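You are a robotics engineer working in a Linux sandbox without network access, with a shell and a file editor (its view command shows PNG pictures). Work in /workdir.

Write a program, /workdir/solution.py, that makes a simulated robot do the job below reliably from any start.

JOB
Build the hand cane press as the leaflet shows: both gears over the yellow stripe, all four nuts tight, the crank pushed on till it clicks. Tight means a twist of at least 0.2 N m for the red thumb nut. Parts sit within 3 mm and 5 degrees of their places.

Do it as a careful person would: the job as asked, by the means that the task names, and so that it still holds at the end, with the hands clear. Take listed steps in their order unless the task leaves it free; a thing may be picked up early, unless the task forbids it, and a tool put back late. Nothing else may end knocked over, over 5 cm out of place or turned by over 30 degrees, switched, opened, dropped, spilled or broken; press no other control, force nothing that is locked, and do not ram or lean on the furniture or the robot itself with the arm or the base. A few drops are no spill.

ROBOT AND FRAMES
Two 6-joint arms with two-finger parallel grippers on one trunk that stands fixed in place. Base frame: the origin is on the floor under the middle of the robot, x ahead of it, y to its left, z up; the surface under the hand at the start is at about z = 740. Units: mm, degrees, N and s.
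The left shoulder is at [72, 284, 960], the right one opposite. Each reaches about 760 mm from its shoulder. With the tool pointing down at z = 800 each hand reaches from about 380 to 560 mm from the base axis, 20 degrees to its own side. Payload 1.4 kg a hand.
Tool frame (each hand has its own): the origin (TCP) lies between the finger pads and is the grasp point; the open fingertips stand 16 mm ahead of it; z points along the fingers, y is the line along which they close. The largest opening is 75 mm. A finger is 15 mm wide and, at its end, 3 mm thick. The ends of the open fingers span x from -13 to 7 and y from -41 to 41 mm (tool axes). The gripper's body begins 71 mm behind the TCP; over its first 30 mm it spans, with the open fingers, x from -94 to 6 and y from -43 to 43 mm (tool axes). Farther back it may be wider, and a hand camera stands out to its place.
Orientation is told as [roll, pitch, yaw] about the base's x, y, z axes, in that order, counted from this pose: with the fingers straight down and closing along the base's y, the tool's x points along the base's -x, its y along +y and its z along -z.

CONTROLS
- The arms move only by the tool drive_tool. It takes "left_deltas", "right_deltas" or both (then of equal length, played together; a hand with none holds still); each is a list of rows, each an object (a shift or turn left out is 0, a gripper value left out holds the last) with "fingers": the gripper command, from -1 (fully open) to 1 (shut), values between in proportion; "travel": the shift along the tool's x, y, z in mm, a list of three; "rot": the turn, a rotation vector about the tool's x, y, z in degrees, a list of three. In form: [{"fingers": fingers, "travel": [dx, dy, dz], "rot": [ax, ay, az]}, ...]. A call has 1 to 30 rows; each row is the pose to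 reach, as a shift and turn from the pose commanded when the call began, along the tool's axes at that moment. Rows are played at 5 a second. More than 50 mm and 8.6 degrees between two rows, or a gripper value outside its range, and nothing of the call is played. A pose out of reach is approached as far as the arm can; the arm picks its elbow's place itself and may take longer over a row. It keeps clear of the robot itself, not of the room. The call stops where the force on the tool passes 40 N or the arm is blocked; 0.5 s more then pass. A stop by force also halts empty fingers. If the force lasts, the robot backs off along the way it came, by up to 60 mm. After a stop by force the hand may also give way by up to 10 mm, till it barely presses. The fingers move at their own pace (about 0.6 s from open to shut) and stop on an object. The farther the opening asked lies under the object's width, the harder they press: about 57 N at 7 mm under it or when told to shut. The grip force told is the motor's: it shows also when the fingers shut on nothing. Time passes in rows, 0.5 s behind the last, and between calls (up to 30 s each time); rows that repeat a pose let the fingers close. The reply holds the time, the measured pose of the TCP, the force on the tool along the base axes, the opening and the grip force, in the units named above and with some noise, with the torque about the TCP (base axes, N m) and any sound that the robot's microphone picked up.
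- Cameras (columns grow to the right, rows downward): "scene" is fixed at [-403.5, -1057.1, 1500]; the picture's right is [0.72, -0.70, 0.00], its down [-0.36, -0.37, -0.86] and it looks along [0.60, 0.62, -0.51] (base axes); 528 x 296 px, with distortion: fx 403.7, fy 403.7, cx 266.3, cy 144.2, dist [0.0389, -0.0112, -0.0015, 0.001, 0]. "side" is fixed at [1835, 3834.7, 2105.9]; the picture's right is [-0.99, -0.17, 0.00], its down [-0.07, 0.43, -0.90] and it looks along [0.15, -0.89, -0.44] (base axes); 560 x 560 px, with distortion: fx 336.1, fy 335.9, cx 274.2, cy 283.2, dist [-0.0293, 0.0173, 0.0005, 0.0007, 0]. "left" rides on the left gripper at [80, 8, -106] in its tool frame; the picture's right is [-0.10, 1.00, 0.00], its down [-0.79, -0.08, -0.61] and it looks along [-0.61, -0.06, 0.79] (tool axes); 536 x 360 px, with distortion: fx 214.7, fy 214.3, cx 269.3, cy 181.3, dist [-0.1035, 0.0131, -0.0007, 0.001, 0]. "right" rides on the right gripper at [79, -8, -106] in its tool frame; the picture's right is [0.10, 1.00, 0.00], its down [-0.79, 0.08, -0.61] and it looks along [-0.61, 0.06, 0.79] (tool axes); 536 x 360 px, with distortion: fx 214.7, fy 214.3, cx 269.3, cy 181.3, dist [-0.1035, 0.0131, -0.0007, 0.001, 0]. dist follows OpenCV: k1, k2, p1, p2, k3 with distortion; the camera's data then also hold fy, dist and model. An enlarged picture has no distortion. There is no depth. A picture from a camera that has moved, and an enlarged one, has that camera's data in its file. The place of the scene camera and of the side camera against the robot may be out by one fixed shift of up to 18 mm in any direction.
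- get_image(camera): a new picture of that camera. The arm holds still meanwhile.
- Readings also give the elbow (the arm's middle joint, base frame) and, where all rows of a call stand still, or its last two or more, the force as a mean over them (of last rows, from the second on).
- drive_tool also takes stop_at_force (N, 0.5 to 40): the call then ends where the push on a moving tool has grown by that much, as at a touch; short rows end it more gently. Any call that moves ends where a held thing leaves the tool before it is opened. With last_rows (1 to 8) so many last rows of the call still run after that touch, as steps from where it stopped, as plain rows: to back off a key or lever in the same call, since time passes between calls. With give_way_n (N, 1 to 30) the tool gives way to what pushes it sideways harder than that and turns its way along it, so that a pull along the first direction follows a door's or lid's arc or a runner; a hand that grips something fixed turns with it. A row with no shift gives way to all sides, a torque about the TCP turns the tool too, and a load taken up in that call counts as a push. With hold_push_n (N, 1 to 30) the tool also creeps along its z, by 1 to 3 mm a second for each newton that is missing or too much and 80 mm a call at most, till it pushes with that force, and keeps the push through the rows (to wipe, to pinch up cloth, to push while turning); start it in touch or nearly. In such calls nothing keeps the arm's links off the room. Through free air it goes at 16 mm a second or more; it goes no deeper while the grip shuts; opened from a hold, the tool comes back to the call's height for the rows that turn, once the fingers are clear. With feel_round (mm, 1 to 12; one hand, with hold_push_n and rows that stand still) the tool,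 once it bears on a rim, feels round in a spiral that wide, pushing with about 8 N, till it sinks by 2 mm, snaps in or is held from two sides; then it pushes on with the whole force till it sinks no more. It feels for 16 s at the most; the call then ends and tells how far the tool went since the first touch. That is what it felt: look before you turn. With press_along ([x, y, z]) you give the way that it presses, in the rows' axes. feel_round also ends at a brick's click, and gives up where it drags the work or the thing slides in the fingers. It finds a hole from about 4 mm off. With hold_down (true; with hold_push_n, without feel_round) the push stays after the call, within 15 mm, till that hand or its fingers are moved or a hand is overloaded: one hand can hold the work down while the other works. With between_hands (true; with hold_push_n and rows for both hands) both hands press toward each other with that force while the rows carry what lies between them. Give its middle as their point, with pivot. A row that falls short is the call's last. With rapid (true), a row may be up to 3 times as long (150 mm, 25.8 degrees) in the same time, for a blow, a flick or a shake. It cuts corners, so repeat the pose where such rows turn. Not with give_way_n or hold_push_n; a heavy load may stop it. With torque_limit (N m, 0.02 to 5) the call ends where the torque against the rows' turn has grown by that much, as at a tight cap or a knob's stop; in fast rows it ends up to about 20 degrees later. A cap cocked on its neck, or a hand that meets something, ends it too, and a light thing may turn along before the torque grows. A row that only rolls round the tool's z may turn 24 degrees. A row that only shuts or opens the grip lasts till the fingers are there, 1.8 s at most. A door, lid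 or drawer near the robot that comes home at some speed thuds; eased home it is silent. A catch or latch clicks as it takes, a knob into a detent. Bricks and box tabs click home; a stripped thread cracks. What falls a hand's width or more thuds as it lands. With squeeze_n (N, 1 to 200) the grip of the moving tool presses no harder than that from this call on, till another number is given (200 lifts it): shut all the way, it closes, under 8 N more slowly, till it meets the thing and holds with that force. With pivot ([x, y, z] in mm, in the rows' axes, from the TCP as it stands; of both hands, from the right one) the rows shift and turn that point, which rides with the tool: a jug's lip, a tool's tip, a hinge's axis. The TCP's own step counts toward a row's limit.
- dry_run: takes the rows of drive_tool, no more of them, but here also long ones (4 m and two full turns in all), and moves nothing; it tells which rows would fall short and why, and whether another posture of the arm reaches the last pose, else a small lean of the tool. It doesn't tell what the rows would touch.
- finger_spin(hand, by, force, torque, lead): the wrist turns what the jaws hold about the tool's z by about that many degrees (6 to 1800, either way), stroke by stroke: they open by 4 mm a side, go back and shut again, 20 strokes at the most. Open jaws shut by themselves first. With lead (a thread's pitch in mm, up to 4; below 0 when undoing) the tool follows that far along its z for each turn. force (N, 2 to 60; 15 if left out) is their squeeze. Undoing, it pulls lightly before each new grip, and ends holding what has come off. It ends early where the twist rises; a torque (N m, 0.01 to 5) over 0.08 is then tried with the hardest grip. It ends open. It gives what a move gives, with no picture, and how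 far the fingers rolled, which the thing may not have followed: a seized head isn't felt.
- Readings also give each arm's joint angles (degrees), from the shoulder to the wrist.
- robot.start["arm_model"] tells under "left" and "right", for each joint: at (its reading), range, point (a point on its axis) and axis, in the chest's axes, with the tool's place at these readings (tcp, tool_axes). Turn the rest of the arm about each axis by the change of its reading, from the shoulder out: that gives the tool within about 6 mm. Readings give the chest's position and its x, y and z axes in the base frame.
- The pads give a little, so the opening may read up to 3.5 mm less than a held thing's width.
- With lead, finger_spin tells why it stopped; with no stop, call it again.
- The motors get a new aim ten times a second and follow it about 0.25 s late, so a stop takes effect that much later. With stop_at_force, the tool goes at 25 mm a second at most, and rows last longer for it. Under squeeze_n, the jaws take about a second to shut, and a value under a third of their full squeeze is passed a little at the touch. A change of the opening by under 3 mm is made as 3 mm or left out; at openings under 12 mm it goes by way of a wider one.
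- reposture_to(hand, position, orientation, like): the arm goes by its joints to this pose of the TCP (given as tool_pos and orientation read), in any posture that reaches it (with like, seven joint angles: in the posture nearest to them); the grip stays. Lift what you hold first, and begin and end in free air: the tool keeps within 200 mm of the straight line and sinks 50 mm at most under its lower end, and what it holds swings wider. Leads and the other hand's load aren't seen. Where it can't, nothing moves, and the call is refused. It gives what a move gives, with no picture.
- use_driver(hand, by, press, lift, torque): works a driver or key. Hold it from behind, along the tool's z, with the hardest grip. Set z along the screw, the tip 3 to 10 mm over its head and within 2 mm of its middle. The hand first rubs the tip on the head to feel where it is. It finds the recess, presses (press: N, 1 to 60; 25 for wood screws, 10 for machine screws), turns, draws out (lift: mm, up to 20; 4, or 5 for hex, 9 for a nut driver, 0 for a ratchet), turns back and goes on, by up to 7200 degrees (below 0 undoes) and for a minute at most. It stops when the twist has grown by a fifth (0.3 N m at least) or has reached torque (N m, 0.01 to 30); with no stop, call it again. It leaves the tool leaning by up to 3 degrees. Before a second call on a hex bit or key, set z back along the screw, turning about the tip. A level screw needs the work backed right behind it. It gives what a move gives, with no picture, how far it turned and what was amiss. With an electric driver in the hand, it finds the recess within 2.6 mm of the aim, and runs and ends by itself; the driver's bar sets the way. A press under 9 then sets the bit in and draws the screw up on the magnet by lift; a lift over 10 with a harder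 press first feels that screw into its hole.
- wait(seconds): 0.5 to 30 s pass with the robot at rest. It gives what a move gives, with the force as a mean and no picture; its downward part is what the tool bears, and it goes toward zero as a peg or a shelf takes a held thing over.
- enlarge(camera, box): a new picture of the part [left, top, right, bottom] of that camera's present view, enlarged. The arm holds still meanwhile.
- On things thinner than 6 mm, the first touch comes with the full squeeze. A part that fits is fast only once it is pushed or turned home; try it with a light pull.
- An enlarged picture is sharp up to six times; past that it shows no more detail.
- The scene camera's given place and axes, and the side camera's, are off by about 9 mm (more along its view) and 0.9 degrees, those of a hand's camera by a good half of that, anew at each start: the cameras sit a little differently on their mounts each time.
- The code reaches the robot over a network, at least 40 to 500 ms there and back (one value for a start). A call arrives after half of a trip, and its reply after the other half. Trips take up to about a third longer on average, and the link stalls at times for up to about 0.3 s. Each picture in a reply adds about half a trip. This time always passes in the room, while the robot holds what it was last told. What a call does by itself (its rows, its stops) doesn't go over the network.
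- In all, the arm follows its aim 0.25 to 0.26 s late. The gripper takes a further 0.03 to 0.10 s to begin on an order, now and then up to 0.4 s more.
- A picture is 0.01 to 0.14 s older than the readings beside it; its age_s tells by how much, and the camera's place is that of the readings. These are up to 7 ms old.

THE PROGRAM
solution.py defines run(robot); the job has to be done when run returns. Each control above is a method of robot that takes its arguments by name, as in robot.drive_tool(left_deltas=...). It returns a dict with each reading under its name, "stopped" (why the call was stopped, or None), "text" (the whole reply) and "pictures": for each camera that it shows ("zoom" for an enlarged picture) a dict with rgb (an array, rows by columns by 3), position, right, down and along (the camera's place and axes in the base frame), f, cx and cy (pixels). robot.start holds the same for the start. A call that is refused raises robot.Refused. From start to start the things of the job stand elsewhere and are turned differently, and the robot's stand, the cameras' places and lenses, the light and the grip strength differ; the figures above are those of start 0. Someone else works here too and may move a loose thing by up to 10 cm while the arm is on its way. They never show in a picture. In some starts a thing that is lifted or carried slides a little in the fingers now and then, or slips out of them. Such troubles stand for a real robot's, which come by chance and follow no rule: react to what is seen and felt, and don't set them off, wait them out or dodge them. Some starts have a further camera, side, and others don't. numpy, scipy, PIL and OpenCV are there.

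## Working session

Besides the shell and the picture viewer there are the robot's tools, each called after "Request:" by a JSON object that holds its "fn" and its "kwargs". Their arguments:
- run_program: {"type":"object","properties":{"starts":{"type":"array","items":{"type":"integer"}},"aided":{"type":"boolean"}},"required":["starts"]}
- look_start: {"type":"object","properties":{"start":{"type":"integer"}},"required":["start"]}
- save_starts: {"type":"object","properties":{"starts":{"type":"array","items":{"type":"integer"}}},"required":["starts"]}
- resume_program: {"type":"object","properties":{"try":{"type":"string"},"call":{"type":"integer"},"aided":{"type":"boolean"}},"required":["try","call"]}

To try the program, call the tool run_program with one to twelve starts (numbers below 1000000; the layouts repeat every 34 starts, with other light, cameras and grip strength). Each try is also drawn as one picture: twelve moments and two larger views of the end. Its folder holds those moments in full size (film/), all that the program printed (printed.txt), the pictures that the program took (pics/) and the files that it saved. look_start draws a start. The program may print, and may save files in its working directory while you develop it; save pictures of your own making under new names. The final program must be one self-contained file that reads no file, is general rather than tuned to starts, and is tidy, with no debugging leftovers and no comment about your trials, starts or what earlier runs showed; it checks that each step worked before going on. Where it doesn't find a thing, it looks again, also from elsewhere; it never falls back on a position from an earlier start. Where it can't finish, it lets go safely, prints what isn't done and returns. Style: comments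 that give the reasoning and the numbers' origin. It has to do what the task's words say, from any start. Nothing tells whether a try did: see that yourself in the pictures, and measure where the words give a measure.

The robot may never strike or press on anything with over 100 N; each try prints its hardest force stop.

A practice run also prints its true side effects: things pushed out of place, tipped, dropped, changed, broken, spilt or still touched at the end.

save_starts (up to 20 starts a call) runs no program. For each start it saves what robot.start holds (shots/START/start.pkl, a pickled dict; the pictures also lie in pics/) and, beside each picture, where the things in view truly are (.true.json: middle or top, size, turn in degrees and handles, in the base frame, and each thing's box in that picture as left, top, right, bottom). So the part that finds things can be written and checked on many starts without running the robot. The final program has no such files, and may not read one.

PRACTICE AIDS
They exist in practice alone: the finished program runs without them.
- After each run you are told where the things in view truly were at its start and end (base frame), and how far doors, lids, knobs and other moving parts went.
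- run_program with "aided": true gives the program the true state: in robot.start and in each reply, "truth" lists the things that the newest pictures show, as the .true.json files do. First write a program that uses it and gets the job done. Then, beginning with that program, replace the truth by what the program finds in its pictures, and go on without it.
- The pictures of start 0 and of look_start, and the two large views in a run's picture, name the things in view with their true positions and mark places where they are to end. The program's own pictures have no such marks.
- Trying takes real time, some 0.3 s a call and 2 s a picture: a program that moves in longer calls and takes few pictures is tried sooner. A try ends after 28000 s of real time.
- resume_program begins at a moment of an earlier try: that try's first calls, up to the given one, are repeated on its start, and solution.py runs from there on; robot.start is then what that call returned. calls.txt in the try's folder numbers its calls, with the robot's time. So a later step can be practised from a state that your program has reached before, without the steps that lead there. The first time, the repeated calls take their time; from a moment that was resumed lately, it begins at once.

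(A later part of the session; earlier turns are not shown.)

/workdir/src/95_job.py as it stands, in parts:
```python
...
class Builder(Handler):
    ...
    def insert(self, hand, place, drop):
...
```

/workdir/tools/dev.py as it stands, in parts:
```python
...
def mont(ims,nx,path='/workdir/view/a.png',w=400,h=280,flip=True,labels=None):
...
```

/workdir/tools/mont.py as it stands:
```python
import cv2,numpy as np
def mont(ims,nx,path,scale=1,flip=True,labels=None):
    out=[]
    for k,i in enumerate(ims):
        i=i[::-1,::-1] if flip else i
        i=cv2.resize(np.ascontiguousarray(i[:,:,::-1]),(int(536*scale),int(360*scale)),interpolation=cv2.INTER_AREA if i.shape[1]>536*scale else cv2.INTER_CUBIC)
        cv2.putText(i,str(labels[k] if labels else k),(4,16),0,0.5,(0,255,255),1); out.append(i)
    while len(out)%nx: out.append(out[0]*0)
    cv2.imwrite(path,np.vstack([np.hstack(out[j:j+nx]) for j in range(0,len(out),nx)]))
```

```bash
cd /workdir; grep -v "likeness\|-> True\|-> None\|sight\|check_hold" runs/016_start2/log.txt | cut -c1-220 | awk '$1>=252' | sed 's/open.*//' 
```

```text
 252     right glide [434.   22.4 921.8] miss [-3.4 -1.2 -7.1 -0.5  1.1  0.1] F [ 0.8  0.5 -1.8] lead [-0.02, -0.5, 0.22, -0.84, 0.46, -0.08] 
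 252     line_up right brass block>[64.   0.  57.5] [  0.    0.  115.3] T[440.1  86.7 740. ]
 253         fit ['frame'] 0.71 750 [-2.7 -1.4  0.9 -0.3 -0.2 -1.5]
 254         fit ['brass block'] 0.60 163 [ 1.1 -0.1 -1.4  0.2 -4.5 -0.8]
 255       right glide [428.5  22.2 925. ] miss [-2.8 -2.4 -8.5 -0.8  1.3 -0.3] F [-5.8 -5.9 -3.1] lead [-0.24, -0.03, -0.86, 0.04, -0.37, 0.2] 
 259       right nestle [428.5  22.2 925. ] miss [ 1.1  1.8 -1.6  0.3  0.4 -0.1] F [-4.4 -5.1 -3.6] lead [-0.15, -0.02, 0.28, -1.22, -0.03, 0.28] 
 260         fit ['frame'] 0.73 698 [ 0.6 -0.2 -0.5  0.  -0.  -0.1]
 261         fit ['brass block'] 0.56 208 [ 0.  -0.1 -0.  -0.4  0.1 -0.5]
 265       right nestle [429.   21.9 924.5] miss [-2.7 -2.6 -1.5 -0.5  0.6 -0.3] F [ 0.3  0.5 -0.3] lead [-0.25, 0.73, -0.81, -0.15, 0.43, 0.14] 
 265     line_up -> T[438.   85.1 740.4]
 266     right glide [429.4  21.5 843.8] miss [ 0.2  0.8 16.2 -0.1 -0.2 -0.1] F [ 2.6  4.  13.7] lead [-0.15, 1.87, 2.66, -3.61, -0.33, -0.17] 
 267       fit ['frame'] 0.72 733 [-0.7  0.4 -1.6 -0.   0.  -0.1]
 268       fit ['brass block'] 0.60 61 [-0.4 -0.  -1.3  1.6 -0.3  0.1]
 268       fit ['brass block'] 0.57 72 [-0.7 -0.1  1.   1.5 -3.3  0.1]
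 268     let_go right 3
 269       right grip 33.00 -> 33.00 0.0 moved [ 0.2  0.3  1.6  0.  -0.  -0. ]
 270     right glide [429.4  21.1 863.8] miss [-0.1 -0.3 -0.2 -0.2  0.2  0.3] F [0.8 3.  1.7] lead [-0.29, 0.64, -0.37, 0.3, -0.5, -0.26] 
 271     right glide [430.1  22.4 968.4] miss [-2.7  0.5  1.4  0.3  0.1 -0.2] F [-6.1 -6.8 -3.1] lead [-0.18, 1.34, -1.23, 0.63, -0.39, 0.08] 
 272       fit ['frame'] 0.70 793 [-0.4 -0.2  0.   0.   0.1  0.1]
 272 CHECKPOINT s20 call 272 t 357.90 cpu 7.37
 272 fit_part brass block>[-64.    0.   57.5]
 272   fetch brass block>[-64.    0.   57.5]
 272     move brass block@[ 507.  -157.3  762.2] .
 272       take brass block@[ 507.  -157.3  762.2] -1 .
 273         right arch [18.2 39.8 85.6 34.7  5.8 17.5] miss [ 0.  -1.3 -4.2 -0.3 -0.3 -0.3] dq [-0.01, 0.14, 0.83, -1.14, 0.44, 0.14]
 273         inspect right brass block@[ 507.  -157.3  762.2]
 274           fit ['nut'] 0.84 85 [-3.  -0.5  2.7 -0.5  1.2 -0.3]
 274           fit ['white block'] 0.57 305 [-1.6  2.3  2.4 -0.2 -0.4  1.6]
 274           fit ['white block'] 0.69 170 [-1.1 -0.3  0.8 -0.5 -1.7 -0.6]
 274           fit ['black block'] 0.87 91 [-1.9  0.   1.7 -1.6  1.3 -0.1]
 275           fit ['brass block'] 0.70 312 [-2.3  0.3  2.8 -0.7  0.2  0.1]
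 276         right glide [ 499.  -159.   827.4] miss [-2.6 -0.8 -5.  -0.2  0.9  0.1] F [ 5.3  2.1 -1.4] lead [0.32, -1.44, 0.68, 0.28, 0.11, -0.44] 
 277         right glide [ 499.  -158.9  767.4] miss [-2.5 -0.9 -1.5 -0.2  0.3 -0. ] F [ 0.5 -0.7  1.4] lead [-0.02, 0.87, 0.17, -0.52, -0.07, -0.04] 
 279         right nestle [ 499.  -158.9  767.4] miss [ 3.4  0.9 -0.3  0.  -0.5 -0.1] F [-5.4 -1.5  2.2] lead [-0.03, 0.48, -0.31, -0.17, 0.26, -0.04] 
 280         right grip 0 -> 25.00 58.0 moved [ 0.8 -0.2  0.2  0.1 -0.1  0. ]
 281         right glide [ 503.2 -158.2  827.3] miss [ -5.1  -2.6 -10.6  -0.6   1.8  -0.1] F [-1.1  0.3 -5. ] lead [0.11, -2.12, -0.64, 0.02, 0.02, 0.05] 
 282           fit ['brass block'] 0.67 248 [-0.4  0.   0.9 -0.5  0.2 -0. ]
 282       take -> (95,0)
 282       put_down right T[505.2 -78.7 761.8]
 283         right arch [27.6 49.5 68.2 47.1 14.3 43.8] miss [-3.9  0.8 -7.1 -0.4  1.2  0.2] dq [0.21, 0.98, -0.29, 0.57, -0.2, 0.08]
 284           fit ['brass block'] 0.67 246 [ 0.  -0.  -0.   0.1 -0.  -0.2]
 285         right glide [506.9 -79.2 765.3] miss [-3.  -0.8  1.9 -0.2  0.6  0.1] F [0.3 1.6 3.8] lead [-0.34, 1.09, 0.65, -1.52, 0.1, -0.51] 
 285         let_go right
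 286           right grip 37.00 -> 37.00 0.1 moved [-0.2  0.7  0.8  0.1 -0.   0. ]
 287         right glide [506.8 -79.6 828.3] miss [ 1.1 -0.9 -2.2 -0.1  0.6 -0.2] F [-4.7 -2.  -2.1] lead [-0.09, -1.74, 0.63, -0.33, 0.16, 0.01] 
 287     take brass block@[502.2 -79.5 760.7] 1 .
 288       right arch [-20.  -8.  92.  78.   0.   0.] miss [ 0.2  0.6 -0.8 -0.1  0.3  0.2] dq [0.26, 0.15, 0.03, 0.05, 0.18, 0.01]
 289       left arch [-44.   51.1  70.9  21.3 -15.9 -20.9] miss [ 1.   2.8  1.1 -0.   0.2 -0.1] dq [0.36, -0.37, 0.37, 0.0, 0.38, 0.33]
 289       inspect left brass block@[502.2 -79.5 760.7]
 290         fit ['white block'] 0.65 296 [ 1.4  0.1 -1.1 -0.4  1.1  1.1]
 290         fit ['black block'] 0.87 90 [-0.4  0.9  1.1 -0.8 -0.1 -0.2]
 291         fit ['brass block'] 0.72 356 [-0.3 -0.4  0.7 -0.1 -0.5  0.2]
 292       left glide [495.1 -74.3 831.5] miss [-1.7  1.6 -3.1  0.3  0.3  0. ] F [ 7.4 -7.1 -1.1] lead [-0.3, -0.78, 0.05, -0.41, -0.57, -0.53] 
 293       left glide [495.  -74.6 771.5] miss [-1.   0.8  1.5 -0.   0.2  0. ] F [0.6 0.  3.5] lead [-0.03, 1.19, 0.35, -0.82, -0.14, 0.09] 
 295       left nestle [495.  -74.6 771.5] miss [ 1.3 -0.5 -0.   0.1 -0.3 -0. ] F [ 1.9 -1.1 -1.6] lead [-0.22, -0.83, 0.78, -0.68, -0.3, 0.26] 
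 296       left grip 0 -> 25.00 57.9 moved [-0.8 -0.6  0.4  0.1 -0.1  0. ]
 297       left glide [495.5 -75.6 831.9] miss [ -6.3   7.3 -14.5   1.9   1.9  -0.1] F [-0.5  0.5 -3.5] lead [-0.1, -1.71, -1.26, -0.51, -0.07, -0.17] 
 298         fit ['brass block'] 0.54 233 [-1.1  0.3  1.1 -0.  -0.3  0.2]
 298     take -> (85,1)
 298   fetch -> (left,46.12)
 298   insert left brass block>[-64.    0.   57.5] 46.12
 299     left arch [-26.6   4.8 108.3  30.2 -17.2 -21.8] miss [-2.1  3.2 -8.3  0.9  2.1 -0.4] dq [0.46, 1.24, -0.41, 1.3, 0.59, 0.64]
 300     left glide [432.6 150.6 922.1] miss [-4.1  3.4 -6.4  0.3  1.8 -0. ] F [-0.3  0.   1.7] lead [-0.43, 0.32, 0.5, -1.65, -1.21, -0.63] 
 300     line_up left brass block>[-64.    0.   57.5] [  0.    0.  115.3] T[440.1  86.7 740. ]
 301         fit ['frame'] 0.76 767 [-3.2  2.6 -0.5  0.3 -0.  -1.2]
 302         fit ['brass block'] 0.55 212 [ 0.4 -0.1  0.2 -0.2  1.6 -0.2]
 303       left glide [429.9 152.5 921.5] miss [-2.4 -0.3 -6.3  0.   1.3 -0.4] F [ 5.6 -3.2 -1.5] lead [-0.41, -1.52, 0.53, -0.87, -1.28, 0.48] 
 307       left nestle [429.9 152.5 921.5] miss [-1.   0.4 -4.3  0.1  0.7  0. ] F [-0.2  0.1 -3.3] lead [-0.32, -1.19, -0.69, -1.62, -0.97, -0.33] 
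 308         fit ['frame'] 0.73 735 [ 0.9 -0.4  0.9  0.  -0.2  0. ]
 309         fit ['brass block'] 0.56 194 [ 0.3 -0.  -0.2  0.3  1.3  0.1]
 310       left glide [429.6 152.2 922.5] miss [-2.6  0.7 -4.8  0.4  1.3 -0.4] F [ 4.8 -2.7 -0.3] lead [-0.41, -1.37, 0.81, -1.45, -1.09, 0.26] 
 314       left nestle [429.6 152.2 922.5] miss [-3.3  1.6 -5.   0.5  1.2 -0.1] F [ 3.  -2.1 -0.2] lead [0.17, -1.03, 0.4, -1.51, 0.24, 0.42] 
 315         fit ['frame'] 0.73 741 [-0.8  0.  -0.6  0.   0.2  0. ]
 316         fit ['brass block'] 0.72 162 [ 0.6 -0.  -1.1  0.1  7.1  0.1]
 317       left glide [427.4 152.2 921.9] miss [-3.5 -0.1 -5.8 -0.   1.3 -0.5] F [ 5.1 -1.8 -0.6] lead [-0.41, -1.18, 0.43, -1.18, -1.44, 0.62] 
 321       left nestle [427.4 152.2 921.9] miss [-3.5  0.7 -2.2 -0.2  0.4 -0.2] F [ 3.8 -2.4 -0.5] lead [-0.24, -0.7, -0.28, -1.98, -0.78, -0.29] 
 322         fit ['frame'] 0.73 654 [ 0.2 -0.6  0.2 -0.1 -0.2 -0. ]
 323         fit ['brass block'] 0.70 164 [-0.1  0.   0.   0.   0.   0.1]
 324       left glide [427.1 151.9 922. ] miss [-2.7  1.2 -5.6  0.4  1.1 -0.2] F [-4.2  2.3 -1.6] lead [-0.11, 0.36, -0.87, -1.05, -0.89, 0.53] 
 328       left nestle [427.1 151.9 922. ] miss [-0.5 -2.  -1.6 -0.1  0.4 -0.4] F [-3.4  2.  -2.8] lead [-0.12, 0.43, -1.47, -2.01, -0.84, -0.44] 
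 328     line_up -> T[437.1  88.3 740.1]
 329     left glide [427.5 152.2 852.8] miss [ 0.7  0.6 -2.   0.7  0.   0.2] F [ 2.4 -1.6  0.4] lead [0.17, 0.2, 0.89, -0.51, 0.68, -0.25] 
 330       fit ['frame'] 0.73 633 [-0.1  0.3 -0.4  0.  -0.  -0. ]
 331       fit ['brass block'] 0.78 67 [-2.8  0.1 -0.9 -0.9  0.2 -0. ]
 331     let_go left 3
 332       left grip 33.00 -> 33.00 0.1 moved [-2.7  1.1 -2.1  0.2  0.2  0. ]
 333     left glide [427.5 152.2 872.8] miss [ 0.1 -0.4  0.6  0.   0.  -0.3] F [-0.7  0.2 -2.4] lead [-0.01, -0.71, -0.58, 0.5, 0.35, -0.23] 
 334     left glide [429.7 151.5 967.4] miss [-0.5  1.7  0.4  0.  -0.   0.2] F [-0.5  1.3 -3.6] lead [-0.16, -0.54, -0.82, 0.52, -0.52, -0.04] 
 335       fit ['frame'] 0.71 551 [-0.1 -0.9 -0.9 -0.2  0.1 -0.4]
 335 CHECKPOINT s21 call 335 t 435.60 cpu 9.67
 335 fit_part short roller>[ 0.   0.  71.5]
 335   fetch short roller>[ 0.   0.  71.5]
 335     take short roller@[597.7 349.4 782.2] 1 .
 336       left arch [ 6.8 46.7 71.6 44.9 18.9 84.7] miss [ 1.1 -0.8  0.9  0.3  0.1  0. ] dq [-0.22, 0.25, -0.69, 0.48, -0.38, -0.17]
 336       inspect left short roller@[597.7 349.4 782.2]
 337         fit ['short roller'] 0.52 282 [-2.3  3.4  4.7  0.   4.9 -0.3]
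 338       left glide [584.9 357.  843.8] miss [-1.4  2.4  0.1  0.   0.3  0.1] F [-7.5 -1.8 -0.8] lead [0.03, 0.79, -0.55, 0.21, 0.01, 0.38] 
 339       left glide [595.4 359.1 784.8] miss [ 0.5  0.2  2.1  0.  -0.2 -0.1] F [-8.9 -1.3  1.1] lead [-0.02, 1.04, -0.66, -0.67, -0.02, -0.15] 
 341       left nestle [595.4 359.1 784.8] miss [-1.9  1.  -4.1 -0.   0.6 -0.2] F [-12.   -2.    0.8] lead [-0.13, 0.83, -0.68, 0.21, -0.0, 0.1] 
 342       left grip 66.00 -> 65.90 0.2 moved [ 0.1 -0.   0.2 -0.   0.   0. ]
 343       left glide [583.6 358.1 840. ] miss [ 0.3 -0.7 -2.9 -0.   0.6 -0.1] F [-6.4 -1.9 -2.8] lead [0.09, -1.82, 0.7, -0.38, 0.04, -0.04] 
 343     take short roller@[596.4 355.8 782.9] 1 .
 344       left arch [ 6.9 37.  92.8 23.6 17.3 85.8] miss [ 0.2  0.2 -2.1 -0.3  0.3  0.2] dq [0.07, 0.45, -0.38, 0.22, 0.13, -0.23]
 344       inspect left short roller@[596.4 355.8 782.9]
 345         fit ['short roller'] 0.47 351 [ 1.   0.3 -3.  -2.3  8.   0.6]
 346       left glide [577.3 352.4 842.9] miss [-1.7  0.1  0.2 -0.4  0.5  0.1] F [-9.5 -0.9 -0.1] lead [-0.12, 0.72, -0.31, -0.19, 0.29, -0.43] 
 347       left glide [594.5 356.1 785.5] miss [ 0.6  0.8 -0.8 -0.   0.  -0.2] F [-6.7 -1.5  1.2] lead [-0.12, 0.53, -0.32, -0.75, -0.13, -0.28] 
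 347       left nestle [594.5 356.1 785.5] miss [ 0.6  0.8 -0.8 -0.   0.  -0.2] F [-6.7 -1.5  1.2] lead [-0.12, 0.53, -0.32, -0.75, -0.13, -0.28] 
 348       left grip 0 -> 49.10 57.9 moved [-0.5 -0.3 -0.2 -0.   0.2  0. ]
 349       left grip 66.00 -> 66.10 0.0 moved [ 0.7  0.1  0.3  0.  -0.2 -0. ]
 350       left glide [578.  353.1 842.1] miss [-3.6  0.5 -3.5 -0.1  0.6  0.1] F [ 7.3  1.9 -1. ] lead [-0.12, -0.78, -0.01, 0.6, -0.05, -0.02] 
 350     take short roller@[595.7 352.8 783.7] 1 .
 351       left arch [ 6.9 44.  76.7 40.6 18.3 84.8] miss [-0.3  0.7 -1.8  0.2  0.1  0.3] dq [-0.01, 0.09, 0.24, -0.34, -0.26, -0.25]
 351       inspect left short roller@[595.7 352.8 783.7]
 352         fit ['short roller'] 0.48 338 [ 1.   0.  -0.1  0.1  0.1  0.1]
 353       left glide [578.4 352.4 842.9] miss [-1.5  0.2  0.6 -0.3  0.1 -0.1] F [-3.1 -0.5 -1. ] lead [-0.16, 0.21, -0.84, 0.38, 0.2, -0.11] 
 354       left glide [595.5 356.1 785.5] miss [ 0.2  0.   0.2 -0.1 -0.  -0.1] F [-9.3 -1.3  1.3] lead [-0.05, 0.76, -0.53, -0.7, -0.16, -0.1] 
 354       left nestle [595.5 356.1 785.5] miss [ 0.2  0.   0.2 -0.1 -0.  -0.1] F [-9.3 -1.3  1.3] lead [-0.05, 0.76, -0.53, -0.7, -0.16, -0.1] 
 355       left grip 0 -> 49.10 58.1 moved [-1.3  0.1 -0.6 -0.1  0.3  0. ]
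 356       left grip 66.00 -> 66.10 0.1 moved [ 2.5  0.2  0.5  0.  -0.4  0. ]
 357       left glide [579.8 352.7 843. ] miss [-0.6  0.8 -4.5 -0.   0.7 -0.1] F [10.2  1.2 -1.2] lead [-0.09, -1.65, 1.34, -0.01, 0.02, -0.17] 
 357     take short roller@[596.7 352.9 783.6] 1 .
 358       left arch [ 6.9 44.3 76.  41.  18.2 84.6] miss [ 0.9  0.9 -4.  -0.   0.4  0.4] dq [0.05, 0.85, -0.67, 0.16, -0.12, -0.29]
 358       inspect left short roller@[596.7 352.9 783.6]
 359         fit ['short roller'] 0.48 339 [ 0.4 -0.3 -0.1  0.3 -0.8 -0.4]
 360       left glide [578.  352.1 842.5] miss [-0.5  0.7 -3.   0.3  0.3 -0.2] F [ 3.9  1.5 -0.6] lead [0.0, -1.14, 0.63, -0.56, 0.26, 0.22] 
 361       left glide [595.9 355.8 785.4] miss [ 1.   0.3  0.7 -0.1  0.2 -0.1] F [-6.2 -1.   0.9] lead [-0.05, 0.47, 0.22, -1.36, 0.45, -0.12] 
 361       left nestle [595.9 355.8 785.4] miss [ 1.   0.3  0.7 -0.1  0.2 -0.1] F [-6.2 -1.   0.9] lead [-0.05, 0.47, 0.22, -1.36, 0.45, -0.12] 
 362       left grip 0 -> 49.10 57.9 moved [-1.5 -0.6 -1.3 -0.2  0.3  0. ]
 363       left grip 66.00 -> 66.10 0.1 moved [ 3.   0.4  1.1  0.1 -0.8  0. ]
 364       left glide [580.3 352.1 843. ] miss [-4.4  0.8 -5.7 -0.2  1.3  0.1] F [ 7.  0. -2.] lead [-0.19, -1.33, 0.65, -0.2, -0.11, -0.09] 
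 364     take short roller@[597.2 352.6 783.6] 1 .
 365       left arch [ 6.8 43.6 77.5 39.5 18.1 85.1] miss [-1.1  0.1 -4.2  0.   0.3  0.2] dq [-0.01, 0.24, 0.5, -0.55, -0.11, -0.18]
 365       inspect left short roller@[597.2 352.6 783.6]
 366         fit ['short roller'] 0.50 332 [ 0.2  0.6 -0.   0.1 -0.   0. ]
 367       left glide [578.2 352.7 842.5] miss [-2.2  0.2 -1.  -0.2  0.7  0.2] F [-0.2  0.1 -1.2] lead [-0.08, -0.97, -0.34, -0.22, -0.1, 0.16] 
 368       left glide [596.1 356.4 785.3] miss [ 0.7 -0.1  0.5  0.1  0.  -0.4] F [-12.5  -1.5   2.1] lead [0.0, 0.66, -0.24, -0.97, -0.04, 0.17] 
 368       left nestle [596.1 356.4 785.3] miss [ 0.7 -0.1  0.5  0.1  0.  -0.4] F [-12.5  -1.5   2.1] lead [0.0, 0.66, -0.24, -0.97, -0.04, 0.17] 
 369       left grip 0 -> 49.10 57.8 moved [-1.7  0.2 -0.6 -0.1  0.4  0.2]
 370       left grip 66.00 -> 66.10 0.2 moved [ 3.  -0.   1.   0.1 -0.7 -0.2]
 371       left glide [579.9 352.9 843.3] miss [-1.7  1.  -3.5 -0.1  0.7  0.1] F [ 8.7  1.1 -0.8] lead [-0.15, -1.31, 0.96, 0.05, -0.05, -0.08] 
 371     take short roller@[597.4 353.2 783.5] 1 .
 372       left arch [ 6.9 43.7 77.5 39.5 18.  85.1] miss [ 0.1 -0.4 -3.6 -0.   0.4  0. ] dq [-0.06, 0.58, -0.27, 0.03, -0.05, -0.07]
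 372       inspect left short roller@[597.4 353.2 783.5]
 373         fit ['short roller'] 0.51 338 [ 0.2 -0.1 -0.1  0.5 -1.7 -0.2]
 374       left glide [576.6 352.3 841.8] miss [-0.   0.8 -2.6  0.   0.1  0. ] F [10.9  1.9 -1.2] lead [-0.08, -1.08, 0.55, -0.32, 0.01, 0.46] 
 375       left glide [596.3 356.3 785.3] miss [-1.2  0.2  0.6  0.   0.   0. ] F [-7.3 -0.8  0.4] lead [-0.02, 1.12, -1.1, -0.47, 0.04, 0.0] 
 375       left nestle [596.3 356.3 785.3] miss [-1.2  0.2  0.6  0.   0.   0. ] F [-7.3 -0.8  0.4] lead [-0.02, 1.12, -1.1, -0.47, 0.04, 0.0] 
 376       left grip 0 -> 49.40 57.5 moved [-0.1  0.  -0.3 -0.   0.2 -0.1]
 377       left grip 66.00 -> 66.40 0.1 moved [ 0.   0.1 -0.  -0.   0.  -0. ]
 378       left glide [575.5 352.6 842.2] miss [-2.8  2.1 -3.4 -0.1  0.6  0.1] F [ 9.3  2.4 -0.1] lead [-0.3, -1.02, 0.45, 0.33, -0.1, -0.19] 
 378     take short roller@[597.6 353.1 783.5] 1 .
 379       left arch [ 6.7 41.9 81.2 35.8 17.7 85.3] miss [ 0.8  0.9 -0.6  0.  -0.   0.3] dq [0.04, 0.19, -0.18, -0.12, -0.14, -0.27]
 379       inspect left short roller@[597.6 353.1 783.5]
 380         fit ['short roller'] 0.47 336 [-0.3  1.   1.1  1.8 -6.   0.3]
 381       left glide [570.1 352.  840.4] miss [-0.8  1.6 -2.3 -0.1  0.4  0.2] F [ 6.5  1.5 -2.2] lead [-0.52, -1.1, 0.75, -0.74, -0.65, 0.05] 
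 382       left glide [595.7 357.2 786.4] miss [-0.2  1.5 -0.8  0.   0.   0. ] F [-6.  -0.4  1.2] lead [-0.18, 0.71, -0.69, -0.51, -0.03, 0.38] 
 384       left nestle [595.7 357.2 786.4] miss [ 1.3  0.3  1.5  0.  -0.3 -0. ] F [ 4.7  1.3 -0.6] lead [-0.26, -0.57, 0.67, -0.37, -0.0, -0.47] 
 385       left grip 0 -> 49.40 57.9 moved [-3.1 -0.4 -1.6 -0.2  0.8  0.1]
 386       left grip 66.00 -> 66.40 0.1 moved [-0.  -0.4 -0.1 -0.   0.  -0.1]
 387       left glide [568.8 351.6 840.5] miss [-0.5  1.4 -1.2  0.1  0.3  0.1] F [ 5.2  1.  -1.2] lead [-0.42, -0.98, 0.78, 0.4, -0.43, -0.07] 
 387     take short roller@[597.2 354.1 784.6] 1 .
 388       left arch [ 6.4 36.5 93.5 22.7 16.5 85.1] miss [-0.3  1.1 -1.1 -0.4  0.3  0.2] dq [0.26, 0.23, -0.26, 0.28, 0.38, -0.18]
 388       inspect left short roller@[597.2 354.1 784.6]
 389         fit ['short roller'] 0.46 330 [-1.1  0.3 -0.3 -1.9  8.3  0.2]
 390       left glide [577.5 354.  843.5] miss [-1.3  0.6 -0.1 -0.4  0.5  0.1] F [ 0.  -1.2  0. ] lead [0.11, 0.66, -0.28, -0.1, 0.24, 0.06] 
 391       left glide [594.9 357.6 786.2] miss [ 0.8 -0.8 -0.3  0.   0.  -0.2] F [-5.4 -0.6  2.7] lead [0.09, 0.59, -0.3, -0.78, 0.01, -0.13] 
 391       left nestle [594.9 357.6 786.2] miss [ 0.8 -0.8 -0.3  0.   0.  -0.2] F [-5.4 -0.6  2.7] lead [0.09, 0.59, -0.3, -0.78, 0.01, -0.13] 
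 392       left grip 0 -> 49.10 58.0 moved [-0.1 -0.1 -0.5 -0.   0.2  0. ]
 393       left grip 66.00 -> 66.10 0.1 moved [ 1.   0.2  0.4  0.  -0.3 -0. ]
 394       left glide [579.1 353.3 843.1] miss [-2.1  0.5 -3.4 -0.1  0.7 -0.1] F [ 4.   0.4 -1.6] lead [-0.11, -1.23, 0.84, 0.02, -0.11, -0.24] 
 394     take short roller@[596.2 354.4 784.4] 1 .
 395       left arch [ 6.8 43.9 76.7 40.6 17.4 85. ] miss [ 0.2 -0.8 -3.3 -0.1  0.5  0. ] dq [-0.1, 0.65, -0.5, 0.28, -0.03, -0.15]
 395       inspect left short roller@[596.2 354.4 784.4]
 396         fit ['short roller'] 0.50 328 [0.3 1.7 1.7 0.5 2.2 0.3]
 397       left glide [579.8 356.1 846. ] miss [-0.1  2.1  3.8  0.2  0.   0.2] F [-6.9 -0.4 -0.3] lead [-0.16, 1.02, -0.13, -0.12, -0.35, -0.01] 
 398       left glide [595.2 359.3 788.1] miss [ 0.4  0.9  0.8 -0.   0.   0. ] F [-7.5 -0.6  0.6] lead [-0.1, 0.73, -0.3, -0.91, -0.03, -0.09] 
 398       left nestle [595.2 359.3 788.1] miss [ 0.4  0.9  0.8 -0.   0.   0. ] F [-7.5 -0.6  0.6] lead [-0.1, 0.73, -0.3, -0.91, -0.03, -0.09] 
 399       left grip 0 -> 48.90 58.1 moved [-1.1 -0.5 -0.6 -0.   0.4 -0. ]
 400       left glide [594.5 359.8 848.4] miss [-14.1  -1.6 -26.9  -0.6   5.    0.1] F [11.   1.8 -7.1] lead [-0.02, -3.95, 0.06, -1.98, -0.01, 0.05] 
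 401         fit ['short roller'] 0.40 317 [ 0.9 -0.1 -1.1 -0.   0.7  0.1]
 401     take -> (59,2)
 401   fetch -> (left,0.00)
 401   insert left short roller>[ 0.   0.  71.5] 0.00
 402     left arch [-32.9   7.2 106.2  30.6   1.   61.3] miss [-17.    7.8 -27.4   2.6   6.3  -0.4] dq [0.18, 1.91, 0.94, 3.84, 1.35, -0.12]
 403     left glide [437.6  98.2 928.1] miss [-15.5   9.  -23.4   2.5   5.1  -0.2] F [ 1.4 -2.6 -1.5] lead [-0.22, -0.72, -0.36, -3.7, -1.38, 0.56] 
 403     line_up left short roller>[ 0.   0.  71.5] [  0.   0. 114.] T[440.1  86.7 740. ]
 404         fit ['frame'] 0.72 472 [-3.4  1.4  1.3 -0.6  0.2 -1.5]
 405         fit ['short roller'] 0.41 311 [ 0.8 -0.3 -0.8 -0.3  0.4  0.2]
 406       left glide [434.4 101.9 930.1] miss [-13.3   6.6 -21.5   1.7   4.6   0.1] F [ 2.7 -2.2 -5.8] lead [0.15, -2.3, -0.92, -2.95, -0.28, 1.05] 
 410       left nestle [434.4 101.9 930.1] miss [ -9.5   7.  -10.7   2.    3.1   0.2] F [ 0.9 -0.9 -7.6] lead [0.15, -2.3, -1.91, -2.63, -1.18, 0.92] 
 411         fit ['frame'] 0.70 494 [ 0.8  0.1  0.3  0.  -0.2  0. ]
 412         fit ['short roller'] 0.46 301 [ 0.7 -0.1 -0.7 -0.7 -0.1 -0.2]
 413       left glide [433.9 102.  931.2] miss [-11.7   5.4 -13.3   1.2   3.7   0.2] F [ 1.1 -0.3 -5.2] lead [-0.4, -1.39, -1.17, -3.19, -1.33, 0.04] 
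 417       left nestle [433.9 102.  931.2] miss [-0.  -0.5  1.4 -0.4 -0.1  0.3] F [-1.7  0.9 -7.5] lead [-0.26, -2.58, -2.01, -4.07, -1.17, 0.84] 
 418         fit ['frame'] 0.71 520 [ 0.2 -1.5 -0.3  0.1 -0.2 -0.1]
 419         fit ['short roller'] 0.43 315 [ 0.1 -0.3 -0.1 -0.1  0.4 -0.2]
 423       left nestle [433.4 100.4 931.1] miss [-11.9   5.5 -10.1   1.4   3.8  -0.2] F [-0.3 -0.8 -7.3] lead [0.14, -2.32, -2.01, -3.18, -0.45, 0.71] 
 423     line_up -> T[437.7  86.6 741.4]
 424     left glide [433.6  99.7 847.6] miss [-5.1  4.8 -9.8  0.6  2.4  1. ] F [ 2.2 -1.6 -1.1] lead [-0.3, -0.22, 0.82, -2.02, -0.78, 1.03] 
 424     line_up left short roller>[ 0.   0.  71.5] [ 0.   0.  30.5] T[437.7  86.6 741.4]
 425         fit ['frame'] 0.76 529 [-2.6  0.8 -0.3  0.1  0.4 -0.1]
 426         fit ['short roller'] 0.24 190 [ 0.9 -0.4 -0.6 -0.7 -0.2  1. ]
 426         fit ['short roller'] 0.22 186 [ 0.9 -0.3 -0.6 -0.9 -0.3  1. ]
 427       left glide [431.7 100.3 847.3] miss [-3.2  3.6 -9.8  0.3  1.5  1. ] F [ 4.6 -2.  -7.2] lead [-0.53, -1.93, 0.34, -0.51, -0.57, 1.5] 
 431       left nestle [431.7 100.3 847.3] miss [-3.3  2.4 -6.   0.3  1.1  0.6] F [ 2.5  0.2 -6.7] lead [-0.71, -1.17, -1.07, -2.05, 0.62, 1.53] 
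 432         fit ['frame'] 0.74 548 [ 0.3 -1.5  0.6 -0.2 -0.1 -0.2]
 433         fit ['short roller'] 0.22 185 [ 1.1 -0.7 -0.7 -0.6 -0.3  1.3]
 433         fit ['short roller'] 0.23 188 [ 0.4 -1.6  0.3 -2.6 -0.3 -0.3]
 434       left glide [431.9  99.2 847.8] miss [-3.5  3.6 -6.5  0.5  1.2  0.8] F [ 2.8 -1.1 -5.5] lead [-0.42, -1.33, -0.98, -0.93, 0.72, 1.21] 
 438       left nestle [431.9  99.2 847.8] miss [-2.3  2.6 -0.4  0.2  0.7  0.7] F [ 3.7  1.9 -8.2] lead [-0.92, -2.32, -1.15, -3.8, 1.09, 0.19] 
 439         fit ['frame'] 0.74 543 [ 0.1 -0.8  0.6 -0.2  0.  -0. ]
 440         fit ['short roller'] 0.29 219 [ 0.5 -1.5 -0.6 -1.1  0.1  0.2]
 440         fit ['short roller'] 0.30 216 [-0.  -1.6  0.1 -2.4 -0.4 -0.6]
 441       left glide [432.   98.7 848.4] miss [ -3.5   4.8 -12.7   0.9   1.7   0.7] F [ 2.   0.2 -1.4] lead [-0.57, -0.77, -0.28, -0.62, 0.66, 1.02] 
 445       left nestle [432.   98.7 848.4] miss [-2.5  2.9 -1.   0.7  0.5  0. ] F [ 3.5  0.  -8.6] lead [-1.08, -2.74, -1.01, -3.09, 1.11, 1.15] 
 446         fit ['frame'] 0.75 541 [-0.2 -0.3 -0.1 -0.  -0.  -0.1]
 447         fit ['short roller'] 0.27 215 [ 0.5 -0.9 -0.7 -0.6 -0.2  0.4]
 447         fit ['short roller'] 0.30 216 [ 1.8 -2.9 -2.5 -3.  -0.3 -1.3]
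 448       left glide [431.7  98.4 848.3] miss [-4.4  4.1 -4.1  0.3  1.4  1.3] F [0.2 0.7 0.2] lead [-0.39, -0.09, -0.09, -1.78, 0.81, 0.71] 
 452       left nestle [431.7  98.4 848.3] miss [-2.   2.9 -2.7  0.5  0.6  0.4] F [ 2.3  1.6 -2.9] lead [-0.79, -1.28, -0.86, -5.03, 1.56, -0.27] 
 452     line_up -> T[435.3  84.8 742.1]
 453     left glide [431.7  98.  817.8] miss [-1.8  4.6  5.   0.8  0.1  0.4] F [-3.6  2.   8.7] lead [-0.13, 2.09, 0.55, -2.34, 0.65, -0.16] 
 454       fit ['frame'] 0.78 496 [-0.   3.  -1.7  0.2  0.2  0.3]
 455       fit ['short roller'] 0.30 191 [ 0.  -0.2  0.3 -0.4 -0.4  0.1]
 455       fit ['short roller'] 0.38 197 [-2.   0.7  2.8 -2.8  0.6 -1.7]
 455     let_go left 3
 456       left grip 56.90 -> 56.70 0.0 moved [-0.7 -1.3 -5.8  0.   0.1 -0.1]
 457     left glide [421.3  98.2 834.9] miss [-0.9  0.3 -0.6  0.1  0.4  0.4] F [ 4.8 -2.5 -2.1] lead [-0.24, -0.86, 0.85, 0.1, 0.1, -0.12] 
 458     left glide [432.  100.1 976.3] miss [ 0.1 -0.  -0.7  0.3  0.4 -0. ] F [-1.2  0.5 -3.9] lead [0.29, -1.19, -0.11, -0.07, 0.53, 0.49] 
 459       fit ['frame'] 0.67 791 [ 1.1  2.8 -1.8  0.2 -0.   0.4]
 459 CHECKPOINT s30 call 459 t 590.00 cpu 16.05
```

```bash
cd /workdir; cat > tools/ov.py <<'E'
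import sys,glob; sys.path.insert(0,'/workdir/tools')
from dev import *
r=sys.argv[1]; fs=sorted(glob.glob(f'/workdir/runs/{r}/ov/*.jpg')); n=lambda f:int(f[-8:-4]); sel=[]
for a in sys.argv[2:]:
    if '-' in a: lo,hi=map(int,a.split('-')); sel+=[f for f in fs if lo<=n(f)<=hi]
    else: sel+=[f for f in fs if n(f)==int(a)]
nx=1 if len(sel)==1 else 2 if len(sel)<=4 else 3 if len(sel)<=9 else 4; w={1:1072,2:800,3:600,4:480}[nx]
mont([cv2.imread(f)[...,::-1] for f in sel],nx,w=w,h=w*2//3,flip=False,labels=[n(f) for f in sel])
E
python3 tools/ov.py 016_start2 133 134 140 141 169 174 227 228 239
```

```text
(no output)
```

View /workdir/view/a.png

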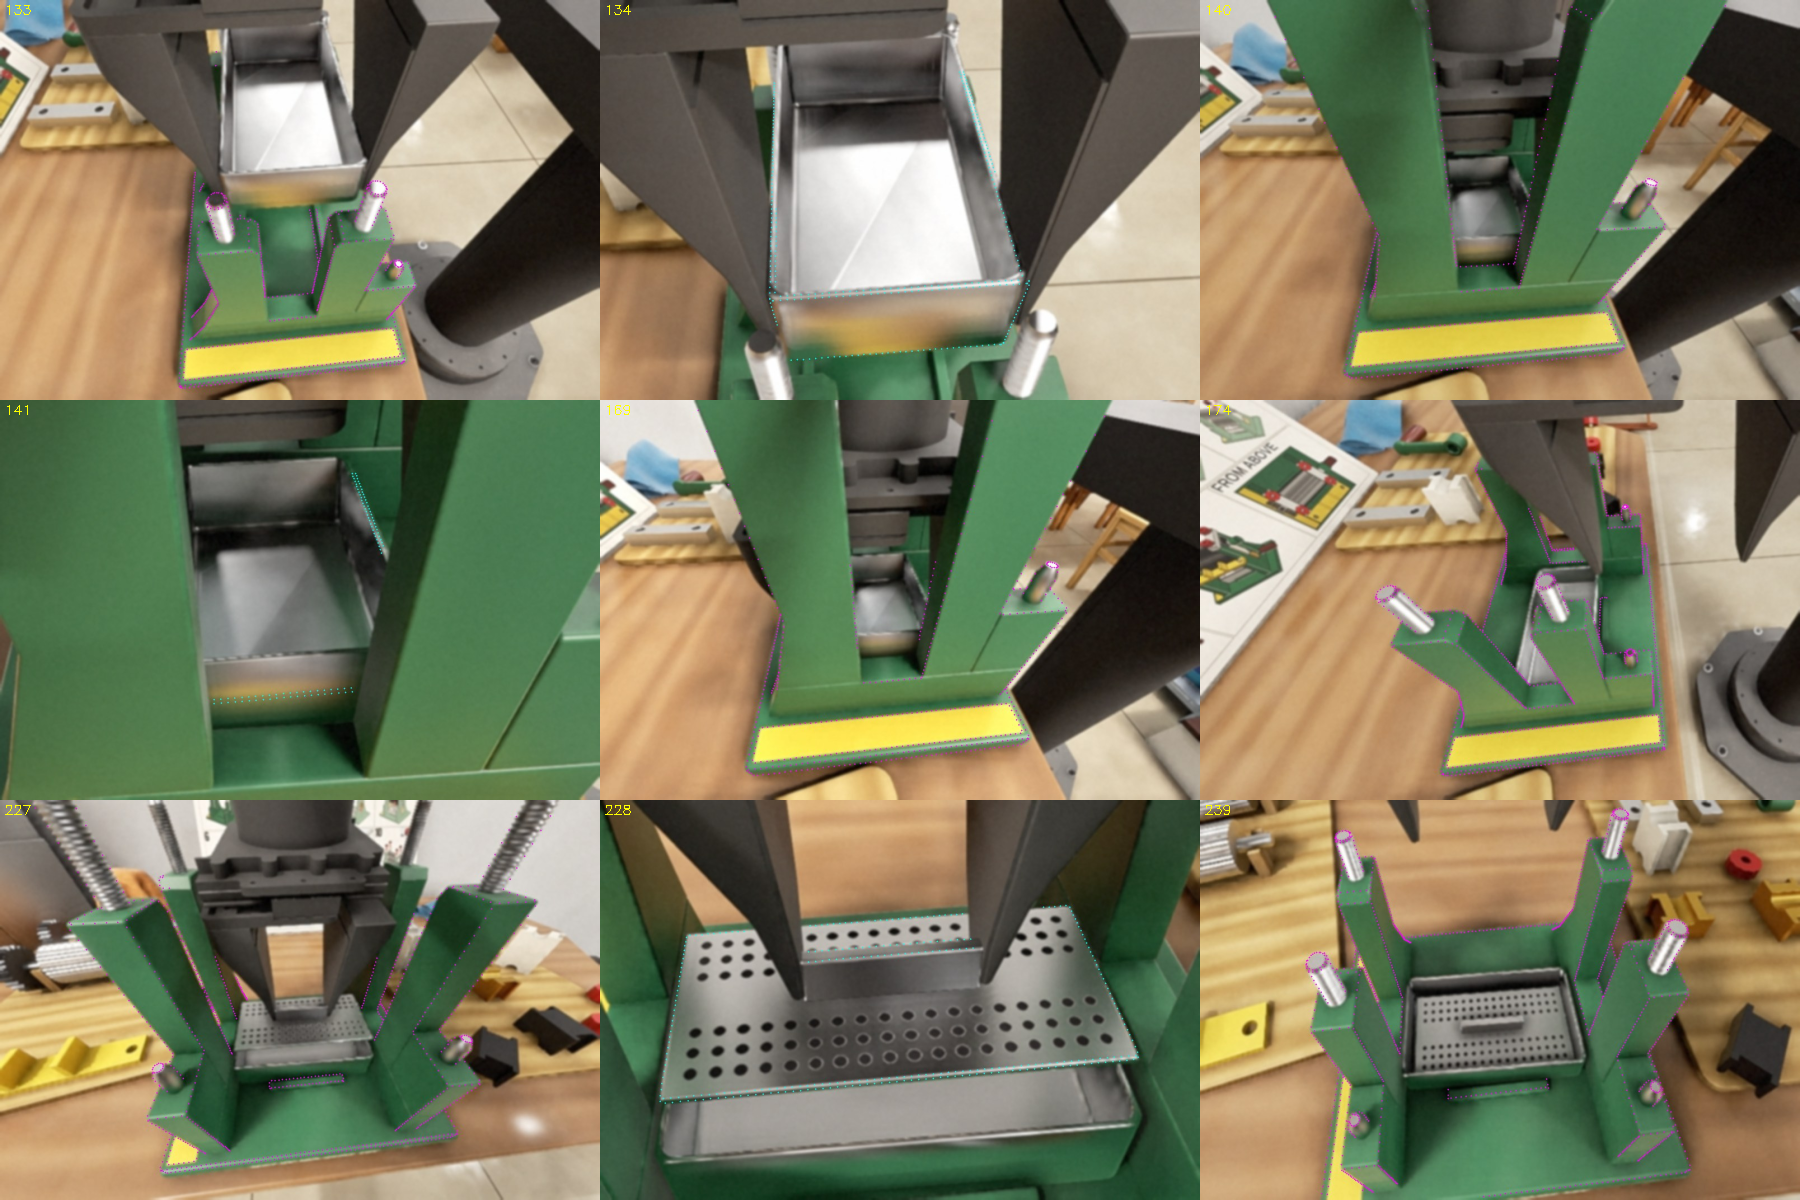

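```bash
cd /workdir; python3 tools/ov.py 016_start2 352 401 404 419 440 459 250 261 323
```

```text
(no output)
```

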